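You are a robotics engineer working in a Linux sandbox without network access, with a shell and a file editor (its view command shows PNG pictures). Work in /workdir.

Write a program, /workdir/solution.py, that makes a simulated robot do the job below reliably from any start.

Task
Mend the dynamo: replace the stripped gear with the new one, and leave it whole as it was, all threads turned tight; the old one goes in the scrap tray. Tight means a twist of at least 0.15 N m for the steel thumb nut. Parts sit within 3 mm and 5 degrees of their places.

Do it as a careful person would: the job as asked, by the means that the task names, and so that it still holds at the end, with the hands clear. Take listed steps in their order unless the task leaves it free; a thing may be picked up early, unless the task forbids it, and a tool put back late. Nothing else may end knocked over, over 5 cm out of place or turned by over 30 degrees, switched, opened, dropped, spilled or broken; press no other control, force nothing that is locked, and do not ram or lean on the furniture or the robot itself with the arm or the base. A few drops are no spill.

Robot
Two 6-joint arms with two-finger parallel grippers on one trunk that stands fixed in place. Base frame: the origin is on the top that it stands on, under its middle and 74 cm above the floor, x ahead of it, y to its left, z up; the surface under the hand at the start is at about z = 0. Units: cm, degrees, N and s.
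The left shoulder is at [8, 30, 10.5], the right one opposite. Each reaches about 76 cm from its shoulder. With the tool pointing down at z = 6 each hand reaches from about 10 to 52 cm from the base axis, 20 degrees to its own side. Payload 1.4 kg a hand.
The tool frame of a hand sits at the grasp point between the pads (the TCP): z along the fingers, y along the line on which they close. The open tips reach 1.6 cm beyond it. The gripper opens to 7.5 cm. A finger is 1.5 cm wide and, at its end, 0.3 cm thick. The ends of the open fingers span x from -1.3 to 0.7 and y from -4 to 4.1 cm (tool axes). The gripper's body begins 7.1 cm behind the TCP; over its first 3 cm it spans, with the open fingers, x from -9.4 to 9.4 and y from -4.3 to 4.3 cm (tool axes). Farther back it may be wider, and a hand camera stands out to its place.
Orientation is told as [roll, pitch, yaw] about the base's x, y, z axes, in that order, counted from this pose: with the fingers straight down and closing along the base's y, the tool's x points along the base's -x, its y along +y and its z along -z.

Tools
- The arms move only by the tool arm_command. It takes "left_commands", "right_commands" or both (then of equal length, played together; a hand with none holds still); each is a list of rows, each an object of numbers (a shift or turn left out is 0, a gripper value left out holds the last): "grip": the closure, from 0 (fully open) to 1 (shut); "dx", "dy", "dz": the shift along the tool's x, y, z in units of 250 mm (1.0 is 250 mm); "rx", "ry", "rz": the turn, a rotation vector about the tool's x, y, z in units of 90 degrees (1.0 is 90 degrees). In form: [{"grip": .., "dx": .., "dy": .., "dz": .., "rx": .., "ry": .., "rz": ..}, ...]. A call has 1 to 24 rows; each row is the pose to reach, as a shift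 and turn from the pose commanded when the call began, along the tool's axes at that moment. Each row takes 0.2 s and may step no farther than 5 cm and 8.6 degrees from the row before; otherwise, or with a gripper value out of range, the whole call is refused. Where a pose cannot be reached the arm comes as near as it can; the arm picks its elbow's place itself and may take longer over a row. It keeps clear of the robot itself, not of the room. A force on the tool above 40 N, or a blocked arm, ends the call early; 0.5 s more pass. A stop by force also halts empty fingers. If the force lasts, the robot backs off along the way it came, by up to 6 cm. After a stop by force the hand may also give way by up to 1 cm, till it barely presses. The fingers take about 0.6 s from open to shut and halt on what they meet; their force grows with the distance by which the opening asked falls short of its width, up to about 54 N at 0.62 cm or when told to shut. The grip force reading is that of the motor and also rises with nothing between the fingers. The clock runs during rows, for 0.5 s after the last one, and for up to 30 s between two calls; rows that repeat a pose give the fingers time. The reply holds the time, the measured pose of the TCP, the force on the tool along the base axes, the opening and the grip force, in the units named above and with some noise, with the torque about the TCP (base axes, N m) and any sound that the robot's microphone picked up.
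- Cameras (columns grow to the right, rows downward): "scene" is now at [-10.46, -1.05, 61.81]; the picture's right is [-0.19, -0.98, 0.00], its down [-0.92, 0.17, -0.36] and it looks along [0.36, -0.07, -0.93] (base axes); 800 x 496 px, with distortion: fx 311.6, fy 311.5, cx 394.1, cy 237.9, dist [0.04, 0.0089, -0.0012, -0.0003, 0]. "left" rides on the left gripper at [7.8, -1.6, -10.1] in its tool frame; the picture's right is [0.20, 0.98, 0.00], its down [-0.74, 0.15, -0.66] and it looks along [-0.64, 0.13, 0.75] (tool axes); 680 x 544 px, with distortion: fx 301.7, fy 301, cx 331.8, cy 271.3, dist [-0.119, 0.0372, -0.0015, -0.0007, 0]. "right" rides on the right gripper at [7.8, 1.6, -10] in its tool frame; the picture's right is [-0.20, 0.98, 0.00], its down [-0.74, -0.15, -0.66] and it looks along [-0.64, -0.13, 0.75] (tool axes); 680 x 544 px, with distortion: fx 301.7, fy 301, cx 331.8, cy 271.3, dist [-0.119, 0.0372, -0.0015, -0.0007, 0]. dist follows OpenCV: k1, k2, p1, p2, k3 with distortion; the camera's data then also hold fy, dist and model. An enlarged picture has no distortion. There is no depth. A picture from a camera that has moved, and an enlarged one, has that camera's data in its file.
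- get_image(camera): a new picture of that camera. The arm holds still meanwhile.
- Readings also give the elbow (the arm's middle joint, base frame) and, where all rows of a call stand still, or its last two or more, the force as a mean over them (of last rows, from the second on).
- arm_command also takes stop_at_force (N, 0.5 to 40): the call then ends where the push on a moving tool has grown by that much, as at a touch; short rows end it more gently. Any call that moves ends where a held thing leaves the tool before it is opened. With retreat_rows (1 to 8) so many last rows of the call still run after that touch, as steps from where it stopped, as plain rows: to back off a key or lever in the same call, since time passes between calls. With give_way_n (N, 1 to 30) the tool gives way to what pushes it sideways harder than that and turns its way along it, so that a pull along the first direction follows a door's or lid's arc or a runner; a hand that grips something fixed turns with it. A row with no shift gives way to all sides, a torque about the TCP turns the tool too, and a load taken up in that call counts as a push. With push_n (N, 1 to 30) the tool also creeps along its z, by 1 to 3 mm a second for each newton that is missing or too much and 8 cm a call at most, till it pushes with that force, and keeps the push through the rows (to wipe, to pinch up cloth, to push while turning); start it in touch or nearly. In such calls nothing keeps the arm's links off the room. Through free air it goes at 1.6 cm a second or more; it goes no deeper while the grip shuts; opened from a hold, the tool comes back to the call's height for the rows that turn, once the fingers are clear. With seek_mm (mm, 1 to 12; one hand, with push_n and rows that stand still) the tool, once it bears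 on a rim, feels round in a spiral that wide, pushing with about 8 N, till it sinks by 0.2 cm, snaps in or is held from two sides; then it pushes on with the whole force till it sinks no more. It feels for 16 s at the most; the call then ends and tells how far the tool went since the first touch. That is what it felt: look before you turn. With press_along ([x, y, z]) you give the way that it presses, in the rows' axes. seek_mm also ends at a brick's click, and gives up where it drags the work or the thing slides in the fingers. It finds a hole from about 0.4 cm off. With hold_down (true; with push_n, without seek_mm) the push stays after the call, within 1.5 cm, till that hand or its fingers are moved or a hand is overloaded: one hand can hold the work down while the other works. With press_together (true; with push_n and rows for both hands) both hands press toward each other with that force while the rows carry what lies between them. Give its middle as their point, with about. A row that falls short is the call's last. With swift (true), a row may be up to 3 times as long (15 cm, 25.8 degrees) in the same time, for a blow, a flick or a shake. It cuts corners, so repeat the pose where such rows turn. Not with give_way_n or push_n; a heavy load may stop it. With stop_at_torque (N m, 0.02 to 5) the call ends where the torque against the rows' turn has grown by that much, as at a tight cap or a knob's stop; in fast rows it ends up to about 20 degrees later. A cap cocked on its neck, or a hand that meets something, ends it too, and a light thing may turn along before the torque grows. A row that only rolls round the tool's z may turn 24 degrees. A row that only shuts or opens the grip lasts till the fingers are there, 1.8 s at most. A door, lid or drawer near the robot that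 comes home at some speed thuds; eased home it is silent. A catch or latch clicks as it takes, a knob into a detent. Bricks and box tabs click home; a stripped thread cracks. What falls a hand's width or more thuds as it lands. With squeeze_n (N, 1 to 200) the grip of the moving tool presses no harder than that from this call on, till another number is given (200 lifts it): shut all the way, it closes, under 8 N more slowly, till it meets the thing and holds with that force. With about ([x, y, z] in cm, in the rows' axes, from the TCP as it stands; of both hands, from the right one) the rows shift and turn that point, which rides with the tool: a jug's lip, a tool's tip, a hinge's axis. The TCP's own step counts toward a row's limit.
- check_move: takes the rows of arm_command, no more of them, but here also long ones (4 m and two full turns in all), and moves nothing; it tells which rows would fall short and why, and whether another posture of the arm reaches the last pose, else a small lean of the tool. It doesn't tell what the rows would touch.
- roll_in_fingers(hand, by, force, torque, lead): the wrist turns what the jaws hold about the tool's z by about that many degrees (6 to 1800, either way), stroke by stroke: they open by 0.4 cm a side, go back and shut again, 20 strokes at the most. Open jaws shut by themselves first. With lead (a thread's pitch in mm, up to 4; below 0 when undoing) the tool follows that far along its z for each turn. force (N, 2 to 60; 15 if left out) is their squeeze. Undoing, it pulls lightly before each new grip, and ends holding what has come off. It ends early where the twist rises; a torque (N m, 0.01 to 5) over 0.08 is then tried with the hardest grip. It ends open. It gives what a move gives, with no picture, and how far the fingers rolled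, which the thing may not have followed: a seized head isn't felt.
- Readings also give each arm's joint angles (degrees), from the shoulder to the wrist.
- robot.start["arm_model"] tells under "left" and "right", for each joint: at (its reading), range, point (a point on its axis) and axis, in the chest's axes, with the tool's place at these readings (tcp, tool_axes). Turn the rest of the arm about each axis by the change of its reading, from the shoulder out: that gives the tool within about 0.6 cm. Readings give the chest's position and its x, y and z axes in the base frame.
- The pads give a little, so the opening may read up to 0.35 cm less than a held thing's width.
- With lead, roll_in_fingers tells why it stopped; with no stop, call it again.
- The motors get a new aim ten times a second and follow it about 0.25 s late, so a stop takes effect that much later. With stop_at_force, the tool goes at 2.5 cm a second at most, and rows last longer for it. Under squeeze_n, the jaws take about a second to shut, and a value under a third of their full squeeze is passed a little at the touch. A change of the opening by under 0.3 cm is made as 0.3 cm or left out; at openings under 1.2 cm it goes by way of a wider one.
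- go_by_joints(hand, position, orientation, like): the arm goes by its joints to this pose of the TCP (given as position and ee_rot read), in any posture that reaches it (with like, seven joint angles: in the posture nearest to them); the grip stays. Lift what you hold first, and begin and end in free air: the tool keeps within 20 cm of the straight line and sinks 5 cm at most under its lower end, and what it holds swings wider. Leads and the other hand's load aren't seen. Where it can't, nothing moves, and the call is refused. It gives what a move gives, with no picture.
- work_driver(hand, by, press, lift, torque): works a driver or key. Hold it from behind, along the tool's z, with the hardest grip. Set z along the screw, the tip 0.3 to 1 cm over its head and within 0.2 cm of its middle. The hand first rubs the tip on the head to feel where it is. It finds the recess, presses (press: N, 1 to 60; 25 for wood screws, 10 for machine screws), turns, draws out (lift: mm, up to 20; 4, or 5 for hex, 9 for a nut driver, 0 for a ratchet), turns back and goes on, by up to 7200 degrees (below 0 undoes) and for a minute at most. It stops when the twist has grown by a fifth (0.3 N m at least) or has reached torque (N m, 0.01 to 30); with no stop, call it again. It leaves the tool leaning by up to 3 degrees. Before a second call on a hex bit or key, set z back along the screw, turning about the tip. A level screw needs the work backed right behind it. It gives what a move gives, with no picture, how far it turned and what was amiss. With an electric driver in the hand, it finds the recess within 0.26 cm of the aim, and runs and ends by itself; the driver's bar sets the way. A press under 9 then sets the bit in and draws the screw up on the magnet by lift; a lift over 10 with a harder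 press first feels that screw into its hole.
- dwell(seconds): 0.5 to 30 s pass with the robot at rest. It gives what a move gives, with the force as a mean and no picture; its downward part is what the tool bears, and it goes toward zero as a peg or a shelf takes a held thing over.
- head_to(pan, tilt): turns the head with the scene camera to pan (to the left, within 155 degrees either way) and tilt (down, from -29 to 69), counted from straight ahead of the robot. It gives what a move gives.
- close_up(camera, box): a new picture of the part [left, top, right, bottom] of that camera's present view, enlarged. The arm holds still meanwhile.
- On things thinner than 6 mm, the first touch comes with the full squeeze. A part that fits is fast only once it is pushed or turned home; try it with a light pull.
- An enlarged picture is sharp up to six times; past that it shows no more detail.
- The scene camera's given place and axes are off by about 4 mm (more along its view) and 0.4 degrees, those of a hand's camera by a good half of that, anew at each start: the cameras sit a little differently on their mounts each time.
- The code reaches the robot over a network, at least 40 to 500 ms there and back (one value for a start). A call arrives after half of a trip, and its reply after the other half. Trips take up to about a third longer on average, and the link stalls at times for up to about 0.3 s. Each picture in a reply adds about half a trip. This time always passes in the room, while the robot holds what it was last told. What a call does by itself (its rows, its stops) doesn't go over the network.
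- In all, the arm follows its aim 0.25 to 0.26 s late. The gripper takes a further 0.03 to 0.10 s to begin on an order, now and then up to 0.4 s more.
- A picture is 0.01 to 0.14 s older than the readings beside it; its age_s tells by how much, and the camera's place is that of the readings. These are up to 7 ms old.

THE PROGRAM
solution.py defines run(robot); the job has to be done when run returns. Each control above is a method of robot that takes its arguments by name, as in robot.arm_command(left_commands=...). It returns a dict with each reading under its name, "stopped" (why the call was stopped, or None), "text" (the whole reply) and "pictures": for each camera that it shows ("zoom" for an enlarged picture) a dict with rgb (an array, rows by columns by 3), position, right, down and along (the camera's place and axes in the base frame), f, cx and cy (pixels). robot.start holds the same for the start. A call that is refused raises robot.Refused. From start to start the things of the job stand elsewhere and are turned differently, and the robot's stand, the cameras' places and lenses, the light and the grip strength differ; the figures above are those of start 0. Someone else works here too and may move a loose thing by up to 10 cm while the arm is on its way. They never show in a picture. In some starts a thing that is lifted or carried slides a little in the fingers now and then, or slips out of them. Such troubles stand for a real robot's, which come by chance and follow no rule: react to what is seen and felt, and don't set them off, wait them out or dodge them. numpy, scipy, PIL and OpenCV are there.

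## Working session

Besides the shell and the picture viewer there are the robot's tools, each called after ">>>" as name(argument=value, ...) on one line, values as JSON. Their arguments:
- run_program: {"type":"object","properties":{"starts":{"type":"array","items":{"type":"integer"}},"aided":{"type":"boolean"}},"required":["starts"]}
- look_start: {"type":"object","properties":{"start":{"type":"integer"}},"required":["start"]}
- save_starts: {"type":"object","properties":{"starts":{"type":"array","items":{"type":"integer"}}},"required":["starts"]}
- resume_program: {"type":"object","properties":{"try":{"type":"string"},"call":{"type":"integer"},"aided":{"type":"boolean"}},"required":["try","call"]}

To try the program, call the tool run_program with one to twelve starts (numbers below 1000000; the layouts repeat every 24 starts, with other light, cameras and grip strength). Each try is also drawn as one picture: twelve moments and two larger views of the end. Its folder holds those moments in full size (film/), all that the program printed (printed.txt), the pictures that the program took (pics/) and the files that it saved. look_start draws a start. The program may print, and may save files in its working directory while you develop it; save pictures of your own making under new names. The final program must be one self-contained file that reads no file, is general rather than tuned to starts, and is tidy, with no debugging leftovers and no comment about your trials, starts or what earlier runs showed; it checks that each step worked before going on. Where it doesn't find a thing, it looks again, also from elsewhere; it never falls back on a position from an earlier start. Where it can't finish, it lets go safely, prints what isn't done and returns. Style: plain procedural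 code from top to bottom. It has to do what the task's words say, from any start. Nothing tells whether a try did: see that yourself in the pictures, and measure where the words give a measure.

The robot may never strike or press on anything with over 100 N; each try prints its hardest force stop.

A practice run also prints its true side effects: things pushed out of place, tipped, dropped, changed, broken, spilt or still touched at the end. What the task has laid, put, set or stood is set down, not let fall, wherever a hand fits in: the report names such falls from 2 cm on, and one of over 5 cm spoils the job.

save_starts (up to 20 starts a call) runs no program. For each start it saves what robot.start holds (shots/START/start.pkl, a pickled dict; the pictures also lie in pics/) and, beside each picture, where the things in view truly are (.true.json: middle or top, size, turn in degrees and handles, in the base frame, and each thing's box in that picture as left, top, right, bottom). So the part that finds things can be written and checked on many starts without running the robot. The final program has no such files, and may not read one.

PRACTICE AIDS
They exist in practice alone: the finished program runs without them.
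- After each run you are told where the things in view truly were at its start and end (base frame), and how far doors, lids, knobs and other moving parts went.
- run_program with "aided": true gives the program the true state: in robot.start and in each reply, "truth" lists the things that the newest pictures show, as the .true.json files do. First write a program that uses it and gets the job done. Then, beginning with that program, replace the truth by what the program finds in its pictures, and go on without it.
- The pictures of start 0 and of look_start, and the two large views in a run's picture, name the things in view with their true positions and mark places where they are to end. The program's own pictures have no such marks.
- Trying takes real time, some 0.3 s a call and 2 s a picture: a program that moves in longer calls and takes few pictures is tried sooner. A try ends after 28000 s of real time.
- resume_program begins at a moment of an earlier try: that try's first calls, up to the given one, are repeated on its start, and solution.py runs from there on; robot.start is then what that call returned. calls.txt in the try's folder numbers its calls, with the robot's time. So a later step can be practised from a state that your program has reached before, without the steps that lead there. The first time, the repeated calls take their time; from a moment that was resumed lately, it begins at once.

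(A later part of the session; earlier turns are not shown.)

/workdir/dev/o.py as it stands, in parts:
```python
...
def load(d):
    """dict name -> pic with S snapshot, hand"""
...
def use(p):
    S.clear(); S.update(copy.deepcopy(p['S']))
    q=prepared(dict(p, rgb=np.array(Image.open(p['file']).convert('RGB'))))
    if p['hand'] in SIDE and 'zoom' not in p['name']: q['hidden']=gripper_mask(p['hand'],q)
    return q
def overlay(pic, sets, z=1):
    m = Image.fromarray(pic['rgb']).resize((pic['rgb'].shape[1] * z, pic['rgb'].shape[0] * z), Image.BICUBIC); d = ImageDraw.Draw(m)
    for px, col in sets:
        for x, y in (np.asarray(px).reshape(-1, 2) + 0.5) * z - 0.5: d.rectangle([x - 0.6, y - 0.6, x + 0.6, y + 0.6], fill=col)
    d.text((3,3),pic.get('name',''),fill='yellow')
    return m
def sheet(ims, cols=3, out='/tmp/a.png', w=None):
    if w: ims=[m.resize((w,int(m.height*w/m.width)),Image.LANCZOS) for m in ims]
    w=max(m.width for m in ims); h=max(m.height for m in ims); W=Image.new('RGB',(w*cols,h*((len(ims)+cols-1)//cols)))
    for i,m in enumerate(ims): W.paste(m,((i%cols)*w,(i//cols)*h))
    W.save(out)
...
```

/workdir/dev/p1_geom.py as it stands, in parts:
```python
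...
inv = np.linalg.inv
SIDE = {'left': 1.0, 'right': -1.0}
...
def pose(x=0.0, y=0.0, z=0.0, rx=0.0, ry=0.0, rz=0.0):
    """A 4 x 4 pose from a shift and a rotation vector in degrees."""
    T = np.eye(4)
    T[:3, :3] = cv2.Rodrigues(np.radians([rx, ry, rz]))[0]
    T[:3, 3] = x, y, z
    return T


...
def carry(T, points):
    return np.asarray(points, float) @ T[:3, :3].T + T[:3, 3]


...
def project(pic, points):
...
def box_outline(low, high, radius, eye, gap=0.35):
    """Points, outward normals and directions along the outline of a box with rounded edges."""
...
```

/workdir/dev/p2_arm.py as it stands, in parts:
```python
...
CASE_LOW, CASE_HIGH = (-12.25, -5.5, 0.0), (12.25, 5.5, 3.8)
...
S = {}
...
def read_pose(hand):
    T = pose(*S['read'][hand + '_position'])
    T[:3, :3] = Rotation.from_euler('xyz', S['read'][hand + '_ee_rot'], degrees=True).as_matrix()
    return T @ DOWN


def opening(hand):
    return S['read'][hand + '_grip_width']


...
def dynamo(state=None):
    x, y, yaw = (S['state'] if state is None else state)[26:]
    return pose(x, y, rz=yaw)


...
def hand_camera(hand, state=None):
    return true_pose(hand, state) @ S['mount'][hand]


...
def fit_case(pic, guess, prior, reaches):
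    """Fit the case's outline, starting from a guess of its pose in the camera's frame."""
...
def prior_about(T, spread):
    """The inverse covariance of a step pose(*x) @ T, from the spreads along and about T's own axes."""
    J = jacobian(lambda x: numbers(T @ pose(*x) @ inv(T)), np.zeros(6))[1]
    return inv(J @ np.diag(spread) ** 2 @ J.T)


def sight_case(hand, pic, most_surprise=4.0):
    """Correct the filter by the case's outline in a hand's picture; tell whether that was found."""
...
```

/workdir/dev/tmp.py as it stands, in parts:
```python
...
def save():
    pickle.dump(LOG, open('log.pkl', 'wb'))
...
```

```bash
cd /workdir/runs; echo ---5; sed -n '/===== 3/,$p' 026_start5/trace.txt | cut -c1-260 | head -70; echo; echo ---15; tail -22 026_start15/trace.txt | cut -c1-260; grep -h ODD 026_start15/trace.txt | cut -c1-300
```

```text
---5
[106 228s w367] ===== 3 taking the right nut off
[113 240s w384] case right 79 surprise 3.9 [ 0.37  0.24  0.53 -0.27 -0.53 -1.17]
[115 242s w387] case right 106 surprise 3.5 [ 0.38  0.16 -0.03 -0.72 -1.03 -0.34]
[118 250s w396] case right 54 surprise 2.3 [-0.32 -0.29  0.35 -0.74  0.3   0.26]
[118 250s w396]   settle [-0.16 -0.3   3.03 -0.22 -0.66  0.03]
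[120 253s w400] case right 52 surprise 2.8 [-0.29  0.01 -0.07 -0.05  0.26  0.35]
[120 253s w400]   settle [ 0.04 -0.15  0.01 -0.33 -0.56  0.02]
[122 257s w403]   grip nut 0.0 44.4
[127 267s w415] case right 46 surprise 1.5 [ 0.09  0.07 -0.13 -0.42 -0.36 -0.28]
[128 267s w417] on axis nut 0.18 [-0.   -0.01  0.08 -0.01  0.01 -0.  ]
[131 270s w422] on axis nut 0.17 [-0.    0.01  0.35 -0.1   0.01 -0.03]
[134 275s w429] on axis nut 0.12 [-0.    0.01  0.23 -0.04 -0.03  0.01]
[138 281s w435] spot nut 0.6 0.27 [ 22.43  -1.33   6.45   0.     0.   -75.77] [ 22.22  -1.     6.45   0.     0.   -75.77]
[138 281s w435] spot nut 0.47 0.24 [ 32.13  -3.35   0.     0.     0.   -75.77] [ 31.9   -3.53  -0.    -0.     0.   -75.77]
[138 281s w435] spot nut 0.34 0.29 [ 31.86  -9.81   0.     0.     0.   -75.77] [ 31.52  -9.63  -0.     0.01  -0.02 -75.77]
[140 283s w439] case right 74 surprise 3.7 [ 0.03 -0.47 -0.25 -1.4   0.64  0.56]
[140 283s w439] spot nut 0.6 0.52 [ 22.43  -1.33   6.45   0.     0.   -75.77] [ 22.55  -0.85   6.45  -0.01   0.01 -75.77]
[140 283s w439] spot nut 0.46 0.37 [ 31.45  -3.48   0.     0.     0.   -75.77] [ 31.55  -3.82   0.     0.01  -0.   -75.77]
[140 283s w439] spot nut 0.34 0.37 [ 35.63   4.73   0.     0.     0.   -75.77] [ 35.58   5.16   0.    -0.     0.01 -75.77]
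[142 286s w443] case right 58 surprise 2.0 [-0.04 -0.19 -0.1   0.13  0.   -0.3 ]
[142 286s w443] spot nut 0.6 0.28 [ 22.43  -1.33   6.45   0.     0.   -75.77] [ 22.57  -0.86   6.45  -0.    -0.   -75.77]
[142 286s w443] spot nut 0.34 0.09 [ 19.88  10.25   3.8    0.     0.   -75.77] [ 19.87  10.75   3.8    0.    -0.   -75.77]
[144 289s w446] case right 52 surprise 2.9 [ 0.19  0.09  0.11 -0.53  0.   -0.05]
[144 289s w446] spot nut 0.6 0.27 [ 22.43  -1.33   6.45   0.     0.   -75.77] [ 21.97  -1.08   6.45   0.01  -0.   -75.77]
[144 289s w446] spot nut 0.34 0.11 [ 20.41  10.79   3.8    0.     0.   -75.77] [ 20.34  10.32   3.8    0.     0.01 -75.77]
[144 289s w446] spot nut 0.29 0.42 [ 32.26   6.34   0.     0.     0.   -75.77] [ 32.11   6.33  -0.    -0.01   0.   -75.77]
[146 293s w450] spot nut 0.6 0.17 [ 22.43  -1.33   6.45   0.     0.   -75.77] [ 22.36  -0.85   6.45  -0.    -0.   -75.77]
[146 293s w450] spot nut 0.56 0.26 [ 23.11  -1.87   3.8    0.     0.   -75.77] [ 22.66  -1.45   3.8    0.    -0.   -75.77]
[146 293s w450] spot nut 0.32 0.3 [ 33.88  -1.87   0.     0.     0.   -75.77] [ 34.32  -2.52   0.     0.    -0.01 -75.78]
[148 296s w455] spot nut 0.6 0.24 [ 22.43  -1.33   6.45   0.     0.   -75.77] [ 22.2   -0.87   6.45   0.01  -0.   -75.77]
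[150 300s w460] spot nut 0.71 0.38 [ 24.32  -1.87   3.8    0.     0.   -75.77] [ 23.97  -1.77   3.8   -0.    -0.04 -75.77]
[150 300s w460] spot nut 0.6 0.36 [ 22.43  -1.33   6.45   0.     0.   -75.77] [ 22.46  -0.91   6.45  -0.    -0.   -75.77]
[150 300s w460] spot nut 0.5 0.44 [ 28.36  -4.02   0.     0.     0.   -75.77] [ 28.54  -3.69  -0.    -0.03   0.04 -75.77]
[150 300s w460] spot nut 0.39 0.28 [ 31.45  -5.77   0.     0.     0.   -75.77] [ 30.97  -5.5   -0.    -0.01   0.   -75.77]
[150 300s w460] Traceback (most recent call last):
  File "solution.py", line 1497, in steps_from
    try: step()
         ~~~~^^
  File "solution.py", line 1371, in right_nut_off
    remove('right', 'nut', park)
    ~~~~~~^^^^^^^^^^^^^^^^^^^^^^
  File "solution.py", line 1185, in remove
    if put_away(hand, name, get_hold(hand, name, level)):
                            ~~~~~~~~^^^^^^^^^^^^^^^^^^^
  File "solution.py", line 1176, in get_hold
    return pick(hand, name)
  File "solution.py", line 937, in pick
    near = find(hand, name)
  File "solution.py", line 930, in find
    raise Trouble(f'the {name} is not to be found')
<run_path>.Trouble: the nut is not to be found

[150 300s w460] FAILED 3 taking the right nut off the nut is not to be found

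---15
[542 910s w1719] turned 6.46 at [10.01 -0.01  8.41] [   0.2   -0.4 -115.8] F [-0.7, 2.7, 1.5] T [0.22, -0.22, -0.11] w 2.4 53.0 stopped in row 7 (right hand): the torque grew by the amount asked; th ['stopped in row 7 (right hand): the torque grew by the amoun
[549 919s w1737] twists [0.22, 0.2, 0.29, 0.37, 0.37, 0.46, 0.48]
[554 924s w1748] case right 103 surprise 3.6 [ 0.34  0.08  0.05  0.13 -0.86  0.89]
[555 924s w1750] on axis nut 0.78 [ 0.05 -0.04  0.03  0.13  0.32  2.21]
[557 929s w1759] ===== 10 pressing the knob on
[560 932s w1768] case left 0 surprise 0.0 [0. 0. 0. 0. 0. 0.]
[560 932s w1768] spot knob 1.0 0.76 [17.15 45.5   0.    0.    0.    0.  ] [17.12 45.43 -0.01 -0.    0.04 -1.22]
[563 934s w1773] closely knob 0.68 [17.26 45.45 -0.15  0.39  0.22 -1.47]
[565 939s w1782]   lower -0.08 [0.1, 0.0, 0.6] True
[566 940s w1785]   grip knob 4.45 36.9
[568 942s w1790] in hand knob 1 0.66 [ 0.06  0.05  0.21 -0.02  1.02  0.64]
[574 950s w1808] in hand knob 1 0.69 [0.05 0.05 0.21 0.15 1.12 0.72]
[577 952s w1815] in hand knob 1 0.67 [0.05 0.05 0.22 0.17 1.22 0.65]
[579 955s w1821]   hover [[0.08, 0.17, -0.02]] [-0.1 -0.  -0.2]
[581 957s w1826]   hover [[-0.04, 0.02, 0.02]] [ 0. -0. -0.]
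[582 959s w1830]   lower -0.04 [-0.7, 0.9, 1.9] True
[583 959s w1832] in hand knob 1 0.65 [0.04 0.04 0.23 0.15 1.31 0.69]
[584 959s w1834] threaded knob [-3.49 -0.03  6.81  0.02 -0.04  0.03] [-0.7, 0.9, 1.9]
[586 964s w1841] ODD left [14.4 11.8  8.4]  ['heard: snap'] w 4.42 F [-0.7, -2.4, 23.4]
[586 964s w1841] pushed at [-3.68 -0.1   8.43] [-0.  -1.4 -0.6] F [-0.7, -2.4, 23.4] T [-0.13, 0.18, 0.01] w 4.42 52.3  ['heard: snap']
[592 969s w1853] on axis knob 0.71 [-0.    0.04  0.   -0.26 -0.27  0.16]
[594 974s w1862] ALL DONE
[25 37s w52] ODD left [14.8 11.2 11. ]  ['heard: pop'] w 4.42 F [-1.3, 1.0, -2.2]
[586 964s w1841] ODD left [14.4 11.8  8.4]  ['heard: snap'] w 4.42 F [-0.7, -2.4, 23.4]
```

View /workdir/runs/026_start15/film.png

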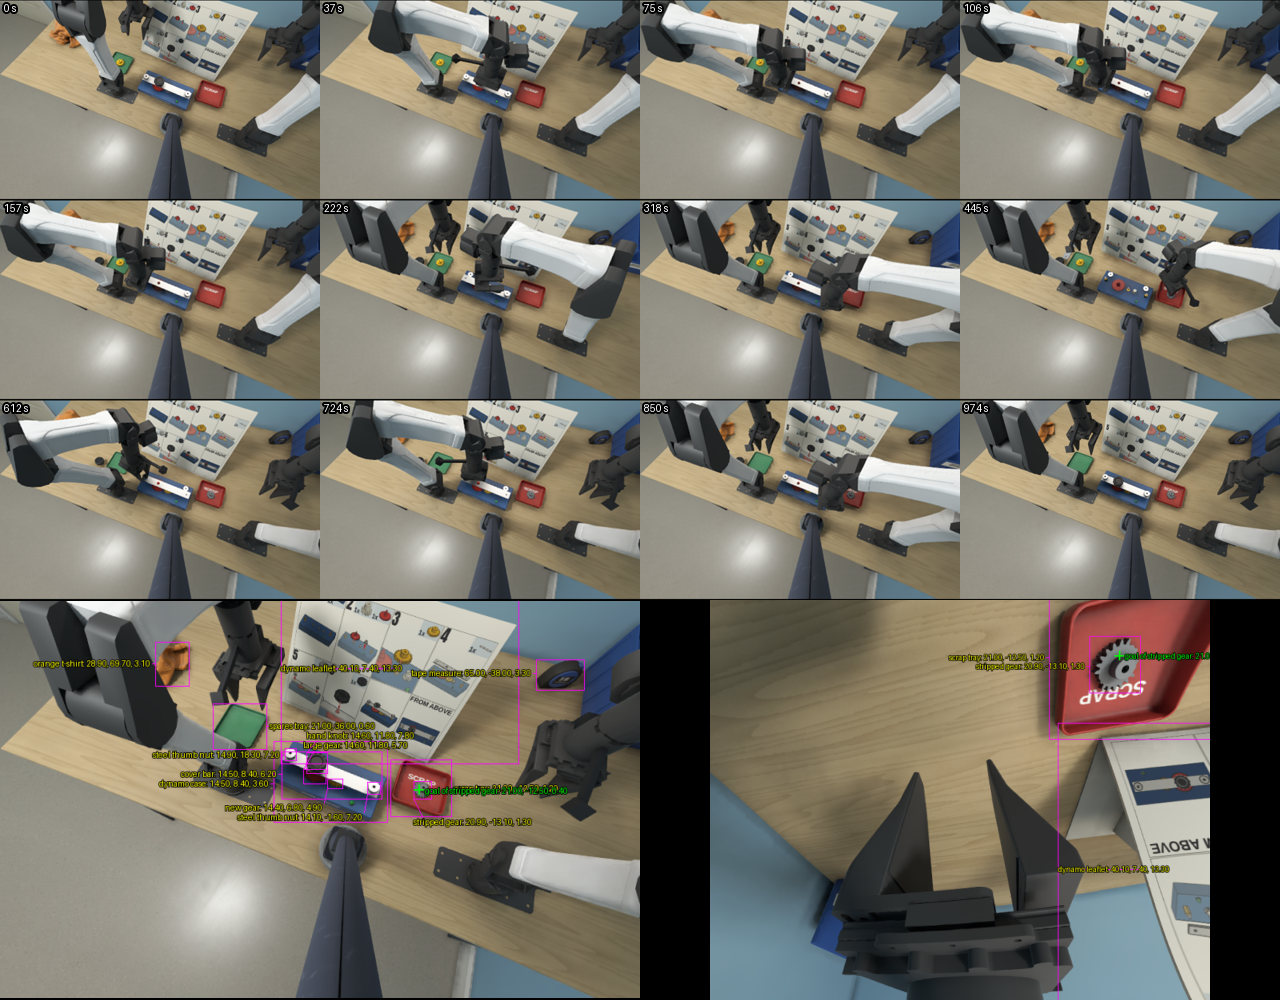

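```bash
cd /workdir/runs/026_start15; ls film; ls pics | head -3; ls pics | tail -3; ls; python3 -c "
from PIL import Image
import glob
fs=sorted(glob.glob('film/*'))
print([ (f,Image.open(f).size) for f in fs][:3])
a=Image.open(fs[0]).convert('RGB'); b=Image.open(fs[11]).convert('RGB')
box=(220,150,440,310)
im=Image.new('RGB',(1320*1,480))
im.paste(a.crop(box).resize((660,480),Image.BICUBIC),(0,0)); im.paste(b.crop(box).resize((660,480),Image.BICUBIC),(660,0)); im.save('/tmp/a.png')
"
```

```text
00_0s.png
01_37s.png
02_75s.png
03_106s.png
04_157s.png
05_222s.png
06_318s.png
07_445s.png
08_612s.png
09_724s.png
10_850s.png
11_974s.png
000_left.json
000_left.png
000_right.json
645_left.png
646_zoom.json
646_zoom.png
calls.txt
ck_0.pkl
ck_1.pkl
ck_10.pkl
ck_2.pkl
ck_3.pkl
ck_4.pkl
ck_5.pkl
ck_6.pkl
ck_7.pkl
ck_8.pkl
ck_9.pkl
film
film.png
log.pkl
pics
printed.txt
solution.py
trace.txt
[('film/00_0s.png', (640, 400)), ('film/01_37s.png', (640, 400)), ('film/02_75s.png', (640, 400))]
```

View /tmp/a.png

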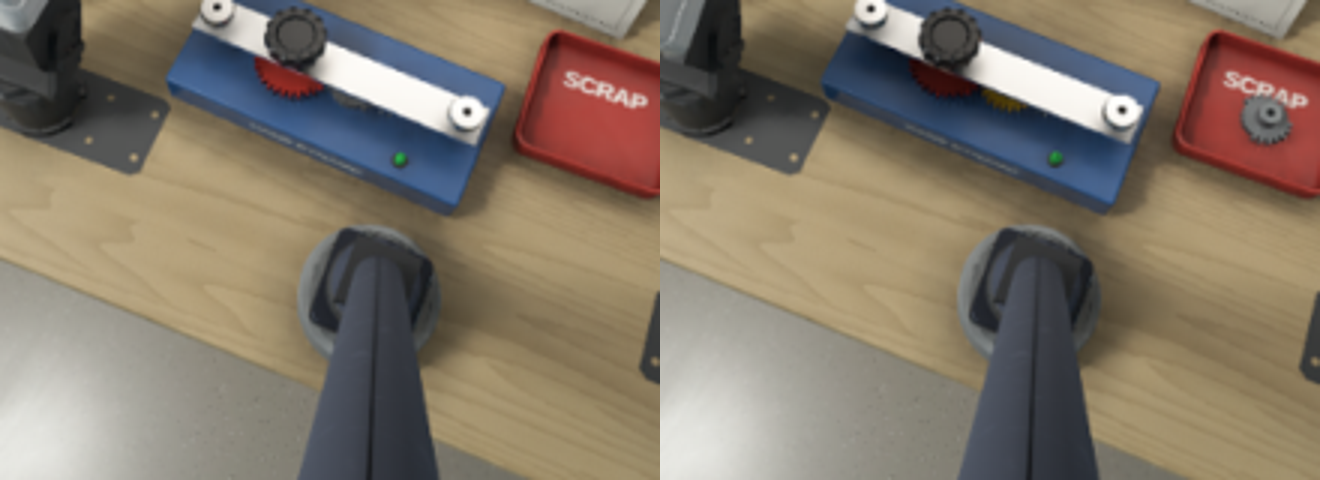

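```bash
cd /workdir/dev; cat o.py; cat lg.py; python3 lg.py ../runs/026_start5 104 124 | cut -c1-250; grep -n "case\|SCENE\|RESPOT" ../runs/026_start5/trace.txt | head -30 | cut -c1-200
```

```text
import glob as _g
for _f in sorted(_g.glob('/workdir/dev/p[0-9]_*.py')): exec(open(_f).read())
import pickle, json, glob, copy
from PIL import Image, ImageDraw
np.set_printoptions(linewidth=200, suppress=True, precision=3)
def trace(*a): print(*a)
def load(d):
    """dict name -> pic with S snapshot, hand"""
    d='/workdir/runs/'+d
    L = pickle.load(open(d + '/log.pkl', 'rb')); out = {}; last=None
    files = {c: sorted(glob.glob(f'{d}/pics/*_{c}.png'),key=lambda f:int(f.split('/')[-1].split('_')[0])) for c in ('left', 'right', 'scene', 'zoom')}
    n={c:sum(c in e['pics'] for _,_,e in L) for c in files}
    for c in files: files[c]=files[c][len(files[c])-n[c]:] if n[c]<=len(files[c]) else [None]*(n[c]-len(files[c]))+files[c]
    base=next((e['S'].get('base',0) for _,_,e in L if e.get('S')),0)
    for i, (k, a, e) in enumerate(L):
        for c, p in e['pics'].items():
            f = files[c].pop(0)
            if f is None or e['S'] is None: continue
            p = dict(p); p['file']=f; p['name'] = f.split('/')[-1][:-4]; p['hand'] = a.get('camera', c); p['S']=e['S']; p['call']=i+base; p['truth']=e.get('truth')
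            out[p['name']]=p
    return out
def use(p):
    S.clear(); S.update(copy.deepcopy(p['S']))
    q=prepared(dict(p, rgb=np.array(Image.open(p['file']).convert('RGB'))))
    if p['hand'] in SIDE and 'zoom' not in p['name']: q['hidden']=gripper_mask(p['hand'],q)
    return q
def overlay(pic, sets, z=1):
    m = Image.fromarray(pic['rgb']).resize((pic['rgb'].shape[1] * z, pic['rgb'].shape[0] * z), Image.BICUBIC); d = ImageDraw.Draw(m)
    for px, col in sets:
        for x, y in (np.asarray(px).reshape(-1, 2) + 0.5) * z - 0.5: d.rectangle([x - 0.6, y - 0.6, x + 0.6, y + 0.6], fill=col)
    d.text((3,3),pic.get('name',''),fill='yellow')
    return m
def sheet(ims, cols=3, out='/tmp/a.png', w=None):
    if w: ims=[m.resize((w,int(m.height*w/m.width)),Image.LANCZOS) for m in ims]
    w=max(m.width for m in ims); h=max(m.height for m in ims); W=Image.new('RGB',(w*cols,h*((len(ims)+cols-1)//cols)))
    for i,m in enumerate(ims): W.paste(m,((i%cols)*w,(i//cols)*h))
    W.save(out)
def ortho(pic,cam,z,c,half,n=500,tick=0.5):
    g,col,seen=plan_view(pic,cam,z,np.array(c)-half,np.array(c)+half,2*half/n)
    m=Image.fromarray(np.uint8(col*seen[...,None]).transpose(1,0,2)[::-1]); d=ImageDraw.Draw(m)
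    for t in np.arange(-np.floor(half/tick),np.floor(half/tick)+1)*tick:
        p=(t+half)/2/half*n; d.line([p,n/2-3,p,n/2+3],fill='cyan'); d.line([n/2-3,p,n/2+3,p],fill='cyan')
    d.text((3,3),f"{pic['name']} z={z}",fill='yellow'); return m
import pickle,sys,numpy as np
d=sys.argv[1]; a,b=int(sys.argv[2]),int(sys.argv[3]); names=sys.argv[4:]
L=pickle.load(open(f'/workdir/runs/{d}/log.pkl','rb'))
base=next((e['S'].get('base',0) for _,_,e in L if e.get('S')),0)
for i,(k,kw,e) in enumerate(L):
    if not a<=i+base<=b: continue
    h='right' if 'right_commands' in kw or kw.get('camera')=='right' else 'left'
    rows=kw.get(h+'_commands',[]); o={x:y for x,y in kw.items() if 'commands' not in x}
    last={x:round(y*(25 if x[0]=='d' else 90 if x[0]=='r' else 1),2) for x,y in rows[-1].items() if abs(y)>2e-3} if rows else ''
    t=[(x['name'],x.get('centre'),x.get('yaw'),x.get('tilt')) for x in e.get('truth',[]) if any(n in x['name'] for n in names)] if e['pics'] else ''
    if k=='arm_command': print(i+base,h[0],len(rows),last,o,'->',e[h+'_position'],e[h+'_ee_rot'][2],'F',e[h+'_force'],'w',e[h+'_grip_width'],e[h+'_finger_force'],(e['stopped'] or '')[:60],e.get('heard') or '')
    else: print(i+base,k,o,e.get('text','')[:100] if k=='check_move' else '',t)
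104 l 3 {'dx': 0.48, 'dy': 0.5, 'dz': -5.62} {} -> [18.42, 20.5, 11.27] 14.5 F [-0.9, 2.8, -2.8] w 4.24 0.1  
105 l 1 {'dx': 0.15, 'dy': 0.15, 'dz': -1.69} {} -> [18.42, 20.51, 13.01] 14.5 F [-1.4, 0.9, -2.3] w 4.24 0.0  
106 l 5 {'dx': -1.56, 'dy': 10.03, 'dz': 0.15, 'rx': 2.47, 'ry': 1.12, 'rz': 16.11} {} -> [17.32, 30.64, 13.64] -0.9 F [-0.4, -0.7, -1.5] w 4.24 0.0  
107 r 8 {'dx': 17.98, 'dy': -0.06, 'dz': -0.16, 'rx': 0.2, 'ry': 0.5, 'rz': -0.2} {} -> [21.88, -29.79, 12.89] -0.2 F [2.9, -1.0, 1.7] w 7.51 0.1  
108 r 1 {'dx': 0.88, 'dy': -0.21, 'dz': -0.11, 'rx': 0.2, 'ry': 0.2, 'rz': -0.2} {} -> [21.06, -30.01, 13.03] 0.1 F [2.7, 0.4, 2.0] w 7.51 0.0  
109 get_image {'camera': 'right'}  []
110 r 13 {'dx': -2.32, 'dy': 30.22, 'dz': -0.09, 'ry': -0.47, 'rz': -86.31} {} -> [23.28, 0.18, 13.11] 86.3 F [1.4, 1.8, 1.4] w 7.51 0.1  
111 get_image {'camera': 'right'}  []
112 r 7 {'dx': -3.75, 'dy': 3.01, 'dz': -0.31, 'rx': -4.26, 'ry': -1.88, 'rz': -47.91} {} -> [20.64, 4.07, 13.48] 134.2 F [-0.1, -1.9, -0.4] w 7.51 0.0  
113 get_image {'camera': 'right'}  []
114 r 4 {'dx': 1.14, 'dy': 1.03, 'dz': 0.21, 'rx': 1.42, 'ry': -0.63, 'rz': 24.42} {} -> [20.54, 2.57, 13.14] 110.2 F [0.1, 0.7, -1.3] w 7.51 0.1  
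115 get_image {'camera': 'right'}  []
116 r 1 {'grip': 0.43} {'squeeze_n': 200} -> [20.61, 2.54, 13.14] 109.9 F [-0.6, -2.8, -0.9] w 4.21 0.1  
117 r 23 {'dx': 2.83, 'dy': 0.28, 'dz': 1.14, 'rx': -0.32, 'ry': -3.52, 'rz': 166.46} {} -> [21.2, -0.15, 11.88] -56.4 F [1.8, 1.1, 2.0] w 4.21 0.0  
118 get_image {'camera': 'right'}  []
119 r 7 {'dx': -0.25, 'dy': -0.29, 'dz': 3.03, 'ry': -0.67} {'stop_at_force': 15} -> [20.95, -0.37, 8.94] -56.5 F [0.2, 1.0, 0.1] w 4.21 0.1  
120 get_image {'camera': 'right'}  []
121 r 2 {'dy': -0.16, 'rx': -0.28, 'ry': -0.57} {} -> [20.79, -0.37, 8.93] -56.7 F [4.0, 3.2, 0.2] w 4.21 0.1  
122 r 3 {'grip': 1.0} {'squeeze_n': 200} -> [20.79, -0.47, 8.9] -56.7 F [1.1, 1.0, 1.0] w 0.0 44.4  
123 r 1 {'grip': 0.43} {'squeeze_n': 200} -> [20.86, -0.41, 8.91] -56.7 F [-0.4, -1.5, 0.2] w 4.29 0.0  
124 r 2 {'dx': 0.07, 'dz': -2.6} {} -> [20.83, -0.49, 11.47] -56.7 F [-0.6, -1.6, -2.2] w 4.29 0.1  
2:[0 0s w1] SCENE [ 18.142   9.951 -76.76 ]
4:[6 10s w14] case left 142 surprise 4.2 [ 2.36  0.17 -0.9   5.79 -2.22  0.29]
5:[6 10s w14] case left 142 surprise 4.1 [ 2.41  0.17 -0.9   5.79 -2.31  0.2 ]
6:[12 20s w28] case left 28 surprise 1.3 [-0.27  0.19  0.13 -0.03  0.08 -0.25]
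48:[92 207s w334] case left 72 surprise 3.6 [ 0.23  0.26  0.01  0.31  0.65 -0.49]
55:[113 240s w384] case right 79 surprise 3.9 [ 0.37  0.24  0.53 -0.27 -0.53 -1.17]
56:[115 242s w387] case right 106 surprise 3.5 [ 0.38  0.16 -0.03 -0.72 -1.03 -0.34]
57:[118 250s w396] case right 54 surprise 2.3 [-0.32 -0.29  0.35 -0.74  0.3   0.26]
59:[120 253s w400] case right 52 surprise 2.8 [-0.29  0.01 -0.07 -0.05  0.26  0.35]
62:[127 267s w415] case right 46 surprise 1.5 [ 0.09  0.07 -0.13 -0.42 -0.36 -0.28]
69:[140 283s w439] case right 74 surprise 3.7 [ 0.03 -0.47 -0.25 -1.4   0.64  0.56]
73:[142 286s w443] case right 58 surprise 2.0 [-0.04 -0.19 -0.1   0.13  0.   -0.3 ]
76:[144 289s w446] case right 52 surprise 2.9 [ 0.19  0.09  0.11 -0.53  0.   -0.05]
```

```bash
cd /workdir/runs/026_start5; ls pics | grep png | tr '\n' ' '; sed -n 105,125p calls.txt | cut -c1-150
```

```text
000_left.png 000_right.png 000_scene.png 003_left.png 007_left.png 010_left.png 012_left.png 015_left.png 017_left.png 022_left.png 024_left.png 028_left.png 046_left.png 049_left.png 056_left.png 064_left.png 071_left.png 079_left.png 082_left.png 088_left.png 091_left.png 097_left.png 105_left.png 107_left.png 113_left.png 118_left.png 120_left.png 122_left.png 125_left.png 137_right.png 140_right.png 142_right.png 144_right.png 148_right.png 150_right.png 158_right.png 159_zoom.png 161_right.png 162_zoom.png 164_right.png 165_zoom.png 170_right.png 172_right.png 174_right.png 176_right.png 178_right.png 181_right.png 183_right.png 105 226.2 s arm_command
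106 228.2 s arm_command
107 230.9 s arm_command
108 232.1 s arm_command
109 232.6 s get_image
110 236.4 s arm_command
111 236.9 s get_image
112 239.6 s arm_command
113 240.1 s get_image
114 242.1 s arm_command
115 242.6 s get_image
116 244.2 s arm_command
117 249.7 s arm_command
118 250.3 s get_image
119 253.0 s arm_command
120 253.4 s get_image
121 255.1 s arm_command
122 256.9 s arm_command
123 258.3 s arm_command
124 259.7 s arm_command
125 260.9 s arm_command
```

```bash
cd /workdir/dev; cat > t21.py <<'E'
exec(open('o.py').read())
P=load('026_start5')
ims=[]
names=['140_right','142_right','144_right','148_right','150_right','158_right']
keys=list(P)
for n in names:
    p=P[n]; pic=use(p); h=p['hand']
    T0=inv(hand_camera(h))@dynamo()
    print(n,'dyn',S['state'][26:],'err',S['state'][13:19],[ (t['centre'],t['yaw']) for t in p['truth'] if t['name']=='dynamo case'])
    pts=box_outline(CASE_LOW,CASE_HIGH,0.25,inv(T0)[:3,3])[0]
    a=project(pic,carry(T0,pts))
    ok=sight_case(h,pic)
    T1=inv(hand_camera(h))@dynamo()
    pts=box_outline(CASE_LOW,CASE_HIGH,0.25,inv(T1)[:3,3])[0]
    ims.append(overlay(pic,[(a,'yellow'),(project(pic,carry(T1,pts)),'lime')]))
    print(ok,S['state'][26:],S['state'][13:19])
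sheet(ims,3,w=600)
E
python3 t21.py
```

```text
140_right dyn [ 20.788   8.847 -73.585] err [0. 0. 0. 0. 0. 0.] [([17.7, 9.5, 3.6], -74.0)]
True [ 20.663   8.777 -73.891] [-0.549  0.532  0.228 -1.491  4.164  2.591]
142_right dyn [ 20.663   8.777 -73.891] err [-0.549  0.532  0.228 -1.491  4.164  2.591] [([17.7, 9.5, 3.6], -74.0)]
case right 79 surprise 3.9 [ 0.37  0.24  0.53 -0.27 -0.53 -1.17]
True [ 20.365   8.581 -74.715] [-1.183  0.619  0.146 -0.474  3.507  3.082]
144_right dyn [ 20.365   8.581 -74.715] err [-1.183  0.619  0.146 -0.474  3.507  3.082] [([17.7, 9.5, 3.6], -74.0)]
case right 106 surprise 3.5 [ 0.38  0.16 -0.03 -0.72 -1.03 -0.34]
True [ 20.228   8.514 -75.065] [-1.645  0.869  0.289  0.052  2.909  2.754]
148_right dyn [ 20.228   8.514 -75.065] err [-1.645  0.869  0.289  0.052  2.909  2.754] [([17.7, 9.5, 3.6], -74.0)]
case right 54 surprise 2.3 [-0.32 -0.29  0.35 -0.74  0.3   0.26]
True [ 20.133   8.459 -75.307] [-1.997  1.076 -0.193  0.313  2.131  2.637]
150_right dyn [ 20.133   8.459 -75.307] err [-1.997  1.076 -0.193  0.313  2.131  2.637] [([17.7, 9.5, 3.6], -74.0)]
case right 52 surprise 2.8 [-0.29  0.01 -0.07 -0.05  0.26  0.35]
True [ 19.974   8.363 -75.768] [-2.153  1.056 -0.608  1.103  1.772  2.884]
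158_right dyn [ 19.974   8.363 -75.768] err [-2.153  1.056 -0.608  1.103  1.772  2.884] [([17.7, 9.5, 3.6], -74.0)]
case right 46 surprise 1.5 [ 0.09  0.07 -0.13 -0.42 -0.36 -0.28]
True [ 19.949   8.349 -75.831] [-2.25   1.452 -0.528  1.172  1.583  2.833]
```

View /tmp/a.png

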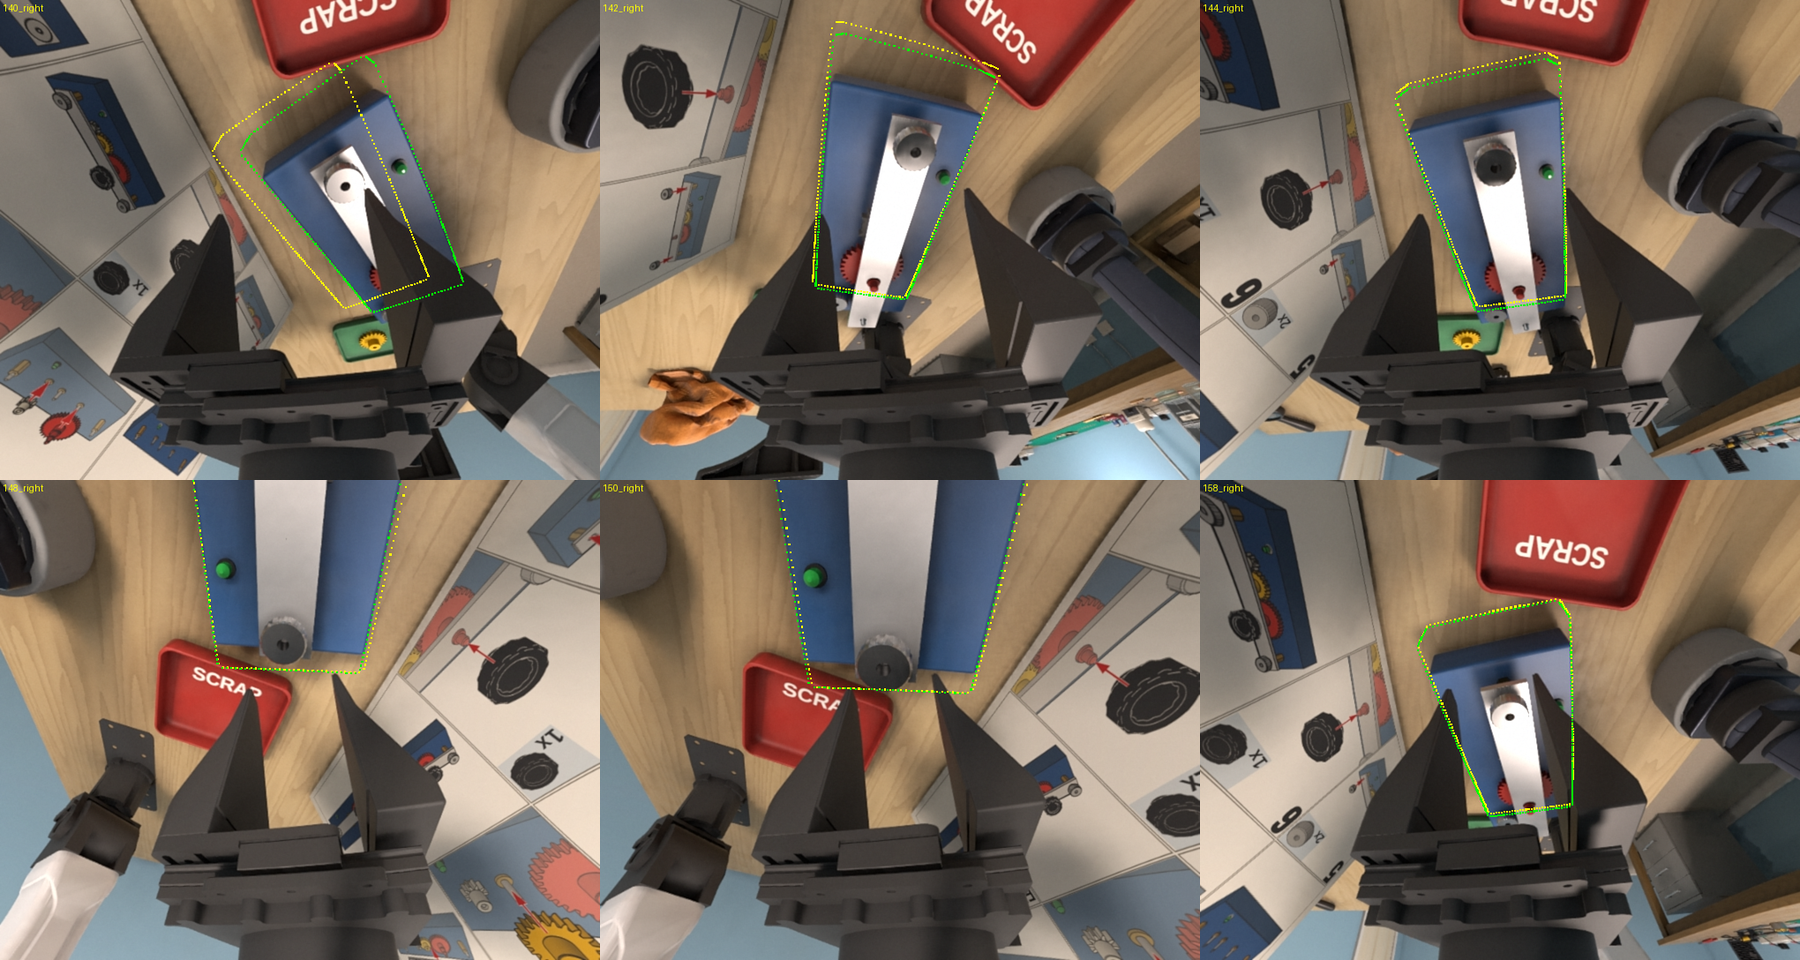

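```bash
cd /workdir/dev; cat > t22.py <<'E'
exec(open('o.py').read())
import sys
for d in sys.argv[1:]:
    L = pickle.load(open('/workdir/runs/'+d + '/log.pkl', 'rb'))
    rows=[]
    for i,(k,a,e) in enumerate(L):
        if e.get('S') and e.get('truth'):
            t=[t for t in e['truth'] if t['name']=='dynamo case']
            if t: rows.append((i,a.get('camera'),e['S']['state'],t[0]['centre'],t[0]['yaw']))
    print(d)
    step=max(1,len(rows)//(14 if len(sys.argv)<3 else 4))
    for i,c,s,t,y in (rows[:5] if len(sys.argv)<3 else [])+rows[5::step]: print('  ',i,c,(s[26:]-[t[0],t[1],y]).round(1),s[:6].round(1),s[12].round(1),s[13:19].round(1),s[25].round(1))
E
python3 t22.py 026_start5; python3 t22.py 026_start0 026_start2 026_start11 026_start15 026_start16 026_start17 026_start18 026_start19
```

```text
026_start5
   3 left [-0.3  0.7  0.2] [0. 0. 0. 0. 0. 0.] 0.0 [0. 0. 0. 0. 0. 0.] 0.0
   6 left [-0.3  0.7  0.2] [0. 0. 0. 0. 0. 0.] 0.0 [0. 0. 0. 0. 0. 0.] 0.0
   8 left [ 1.9  0.3 -0.9] [ 0.4 -1.  -0.7 -4.2 -1.2  1. ] -0.2 [0. 0. 0. 0. 0. 0.] 0.0
   10 left [ 1.9 -0.1 -0.7] [ 0.6  0.3 -1.4 -4.6 -1.5  1.3] -0.1 [0. 0. 0. 0. 0. 0.] 0.0
   12 left [ 2.6 -0.3  0.1] [ 0.9  0.4 -1.4 -5.3 -0.3  2.5] -0.2 [0. 0. 0. 0. 0. 0.] 0.0
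   14 left [ 2.6 -0.3  0.1] [ 0.9  0.4 -1.4 -5.3 -0.3  2.5] -0.2 [0. 0. 0. 0. 0. 0.] 0.0
   22 left [ 2.6 -0.3  0.1] [ 0.9  0.7 -1.  -6.1  0.2  2.6] 0.1 [0. 0. 0. 0. 0. 0.] 0.0
   43 left [ 2.6 -0.4  0.1] [ 1.1  1.  -1.  -6.  -0.6  2.4] 0.2 [0. 0. 0. 0. 0. 0.] 0.0
   61 left [ 2.7 -0.5 -0.5] [ 0.8  1.2 -1.  -6.2 -0.8  2.3] 0.2 [0. 0. 0. 0. 0. 0.] 0.0
   70 left [ 2.8 -0.5  0.2] [ 0.5  1.6 -1.2 -6.4 -0.8  1.7] 0.2 [0. 0. 0. 0. 0. 0.] 0.0
   83 left [ 2.8 -0.6 -0.1] [ 0.2  2.  -1.3 -6.5 -0.9  1.3] 0.2 [0. 0. 0. 0. 0. 0.] 0.0
   94 left [ 3.1 -0.7  0.4] [ 1.   2.5 -1.4 -6.9 -0.7  2.6] 0.2 [0. 0. 0. 0. 0. 0.] 0.0
   109 right [ 3.1 -0.7  0.4] [ 1.   2.5 -1.4 -7.  -0.7  2.6] 0.2 [0. 0. 0. 0. 0. 0.] 0.0
   115 right [ 2.7 -0.9 -0.7] [ 2.1  2.4 -1.3 -7.  -0.7  2.5] 0.2 [-1.2  0.6  0.1 -0.5  3.5  3.1] -0.0
   127 right [ 2.3 -1.1 -1.8] [ 3.   2.3 -1.2 -7.  -0.7  2.4] 0.3 [-2.2  1.1 -0.6  1.1  1.8  2.9] -0.1
   131 right [ 2.2 -1.2 -1.9] [ 3.1  2.4 -1.2 -7.  -0.7  2.4] 0.3 [-2.3  1.5 -0.6  1.2  1.6  2.9] 0.0
   138 right [ 2.2 -1.2 -1.9] [ 3.1  2.4 -1.2 -7.  -0.7  2.4] 0.3 [-2.2  1.4 -0.6  1.4  1.3  2.9] 0.0
   144 right [ 1.8 -1.5 -3. ] [ 4.2  2.4 -1.2 -7.1 -0.7  2.4] 0.3 [-2.9  1.6 -0.2  2.1 -0.   3.3] 0.3
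   150 right [ 2.  -1.5 -2.4] [ 4.1  2.6 -1.3 -7.1 -0.7  3. ] 0.3 [-3.7  1.3  0.5  1.9 -0.2  1.7] 0.4
026_start0
   13 left [-0.3 -0.1  0.7] [ 0.2 -0.4  0.2  1.   1.5  4.9] 0.0 [0. 0. 0. 0. 0. 0.] 0.0
   171 right [-0.8 -0.1 -1.6] [ 0.7 -0.9  0.6  0.8  1.4  3.8] 0.1 [-0.3  0.2  0.   2.9 -0.1 -1.5] -0.2
   285 left [-0.8 -0.1 -1.4] [ 1.  -0.6  0.7  0.9  1.4  4. ] 0.1 [-0.5  0.7 -0.2  2.7  0.1 -1.8] -0.2
   408 right [-0.8 -0.2 -0.9] [ 1.3 -1.   0.7  1.   1.5  4.5] 0.1 [-0.4  0.2 -0.   2.9  0.1 -2. ] -0.2
026_start2
   13 left [-0.8  0.1  0.9] [ 0.3 -0.1  0.7  2.1  1.2  3. ] -0.1 [0. 0. 0. 0. 0. 0.] 0.0
   185 left [-0.2  0.2  1. ] [-0.8  0.3  0.1  2.2  1.4  2.5] -0.2 [ 1.9 -0.2 -0.2 -1.4  1.3  0.1] -0.0
   301 left [-0.2  0.2  1. ] [-1.3  0.6  0.1  2.1  1.3  2.1] -0.1 [ 1.8  0.1 -0.1 -1.7  1.1  0.1] 0.0
   428 right [-0.1  0.3  2.1] [-1.  -0.3  0.8  2.   1.4  2.3] -0.1 [ 1.9 -0.  -0.2 -1.5  1.2  0.1] 0.0
026_start11
   13 left [ 0.3 -0.2  0.7] [ 0.3 -0.3  0.1 -0.7 -0.9  3.3] -0.1 [0. 0. 0. 0. 0. 0.] 0.0
   172 right [0.8 0.  1.1] [-0.9 -0.3 -0.  -1.  -0.7  2.8] -0.1 [ 0.7 -0.9  0.2 -2.4  1.4  2.4] -0.2
   291 left [ 0.9 -0.   0.9] [-0.7  0.1  0.2 -1.1 -0.4  2.7] -0.1 [ 1.  -0.4  0.4 -2.5  1.4  2.9] -0.1
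   412 right [ 0.8 -0.1  0.5] [-0.9 -0.5  0.3 -1.  -0.7  2.5] -0.1 [ 0.8 -0.8  0.3 -2.5  1.   2.6] -0.1
026_start15
   16 left [ 0.1 -0.3  0.3] [ 0.1  0.1  0.3 -0.1 -1.3  2.2] -0.2 [0. 0. 0. 0. 0. 0.] 0.0
   206 left [-0.2 -0.4 -0.8] [ 0.7  0.3  0.3 -0.6 -1.3  1. ] 0.0 [-1.1 -0.1  0.7  2.8  1.4 -0.9] -0.2
   325 left [-0.1 -0.4 -0.7] [ 0.7  0.5  0.8 -0.5 -1.3  1. ] 0.0 [-1.4 -0.1  0.4  2.9  0.9 -1.3] -0.2
   459 right [-0.3 -0.5 -1.4] [ 0.9 -0.   0.9 -0.8 -1.4  1.4] 0.1 [-1.4 -0.1  0.4  2.9  0.9 -1.3] -0.2
026_start16
   13 left [-0.5 -0.   0.8] [-0.4  0.2  0.3  1.5 -0.2 -0.6] -0.0 [0. 0. 0. 0. 0. 0.] 0.0
   176 right [-0.1  0.3  1.9] [-1.2  0.3  0.3  1.3 -0.3 -0.9] -0.1 [ 1.1  0.5 -0.9 -0.5  1.1  0.4] -0.2
   293 left [-0.1  0.4  1.8] [-1.8 -0.1  0.7  1.5 -0.3 -1.4] -0.0 [ 1.   0.9 -0.7 -1.   0.4  0.3] 0.1
   416 right [-0.2  0.3  1.2] [-1.3 -0.3  0.7  1.5 -0.4 -0.7] -0.0 [ 1.2  0.8 -0.6 -1.   0.5  0.4] 0.1
026_start17
   13 left [ 0.6 -0.2  0.1] [ 0.6  0.  -0.2 -1.2 -0.1  1.4] -0.1 [0. 0. 0. 0. 0. 0.] 0.0
   172 right [ 0.1 -0.2 -1. ] [ 0.8 -0.1 -0.2 -0.8 -0.3  0.1] -0.1 [-1.1  0.3 -0.2  2.1  1.2  2.5] -0.3
   288 left [ 0.3 -0.2 -1. ] [ 0.9  0.2  0.1 -1.4  0.1  0.1] -0.0 [-1.8  0.5 -0.5  2.1  0.7  1.9] -0.2
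   409 right [ 0.1 -0.5 -1.5] [ 1.2  0.2 -0.1 -1.3 -0.4  0.4] 0.0 [-1.5  0.2  0.   2.2  0.8  2. ] -0.2
026_start18
   13 left [ 0.8 -0.4 -0. ] [ 0.5  0.1 -0.4 -1.6 -1.4  2. ] -0.0 [0. 0. 0. 0. 0. 0.] 0.0
   180 right [ 0.8 -0.1 -0.5] [-0.5 -0.1 -0.4 -1.6 -1.3  0.6] -0.0 [-0.8  0.6 -0.7  0.8  0.9  0.9] -0.4
   301 left [ 1.1  0.2 -0.4] [-0.7 -0.2  0.5 -2.  -1.3  0.1] 0.1 [-1.5  0.9 -1.2  0.3  0.3  0.2] -0.3
   428 right [1.  0.2 0.2] [-0.2 -0.5  0.2 -1.9 -1.5  0.9] 0.1 [-1.2  1.  -0.7  0.7  0.6  0.2] -0.3
026_start19
   17 left [ 0.  -0.3  0.8] [-0.1  0.1  0.1  0.2 -1.3  0.7] -0.1 [0. 0. 0. 0. 0. 0.] 0.0
   187 right [0.6 0.1 1. ] [-1.5  0.1  0.2  0.1 -1.1  0.1] 0.0 [ 1.1 -0.5  0.2 -2.5  0.6  3.2] -0.1
   313 left [0.6 0.1 0.5] [-1.8 -0.1  0.8 -0.  -1.4 -0.7] 0.0 [ 1.3  0.   0.6 -3.5  0.7  3.8] 0.1
   452 right [0.5 0.1 1.2] [-1.7 -0.7  0.8  0.2 -1.4  0. ] 0.0 [ 1.5 -0.5  0.7 -3.4  0.6  3.5] 0.1
```

```bash
cd /workdir/dev; cat > t23.py <<'E'
exec(open('o.py').read())
import sys
def trace(*a): pass
from multiprocessing import Pool
def work(d):
    P=load(d); rows=[]
    for n,p in P.items():
        if p['hand'] not in SIDE or 'zoom' in n or not p['truth']: continue
        t=[t for t in p['truth'] if t['name']=='dynamo case']
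        if not t: continue
        pic=use(p); h=p['hand']
        if not sight_case(h,pic,6): continue
        guess=inv(hand_camera(h))@dynamo()
        x,info,count=fit_case(pic,guess,prior_about(guess,[.3,.3,.3,1,1,1]),(4,3,3))
        cic=pose(*x)@guess
        D=pose(*t[0]['centre'][:2],rz=t[0]['yaw'])
        rows.append(dict(d=d,n=n,call=p['call'],h=h,read=read_pose(h),q=S['read'][h+'_joint angles'],cic=cic,info=info,count=count,D=D,mount=S['mount'][h],held=S['held'][h],w=opening(h)))
    return rows
if __name__=='__main__':
    ds=[d.split('/')[-1] for d in sorted(glob.glob('/workdir/runs/02[456]_*'))]
    ds=[d for d in ds if glob.glob(f'/workdir/runs/{d}/log.pkl')]
    with Pool(4) as pool: R=pool.map(work,ds)
    pickle.dump(R,open('/tmp/R.pkl','wb'))
    print([(r[0]['d'],len(r)) for r in R if r])
E
nproc; time OMP_NUM_THREADS=1 python3 t23.py
```

```text
2
[('024_start1', 117), ('024_start14', 127), ('024_start4', 131), ('024_start9', 111), ('025_start0', 14), ('025_start10', 107), ('025_start11', 6), ('025_start12', 120), ('025_start13', 114), ('025_start15', 7), ('025_start3', 116), ('025_start6', 124), ('025_start7', 114), ('025_start8', 123), ('026_start0', 105), ('026_start11', 107), ('026_start15', 122), ('026_start16', 116), ('026_start17', 113), ('026_start18', 120), ('026_start19', 119), ('026_start2', 109), ('026_start5', 39)]
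real	1m39.705s
user	3m7.096s
sys	0m1.686s
```

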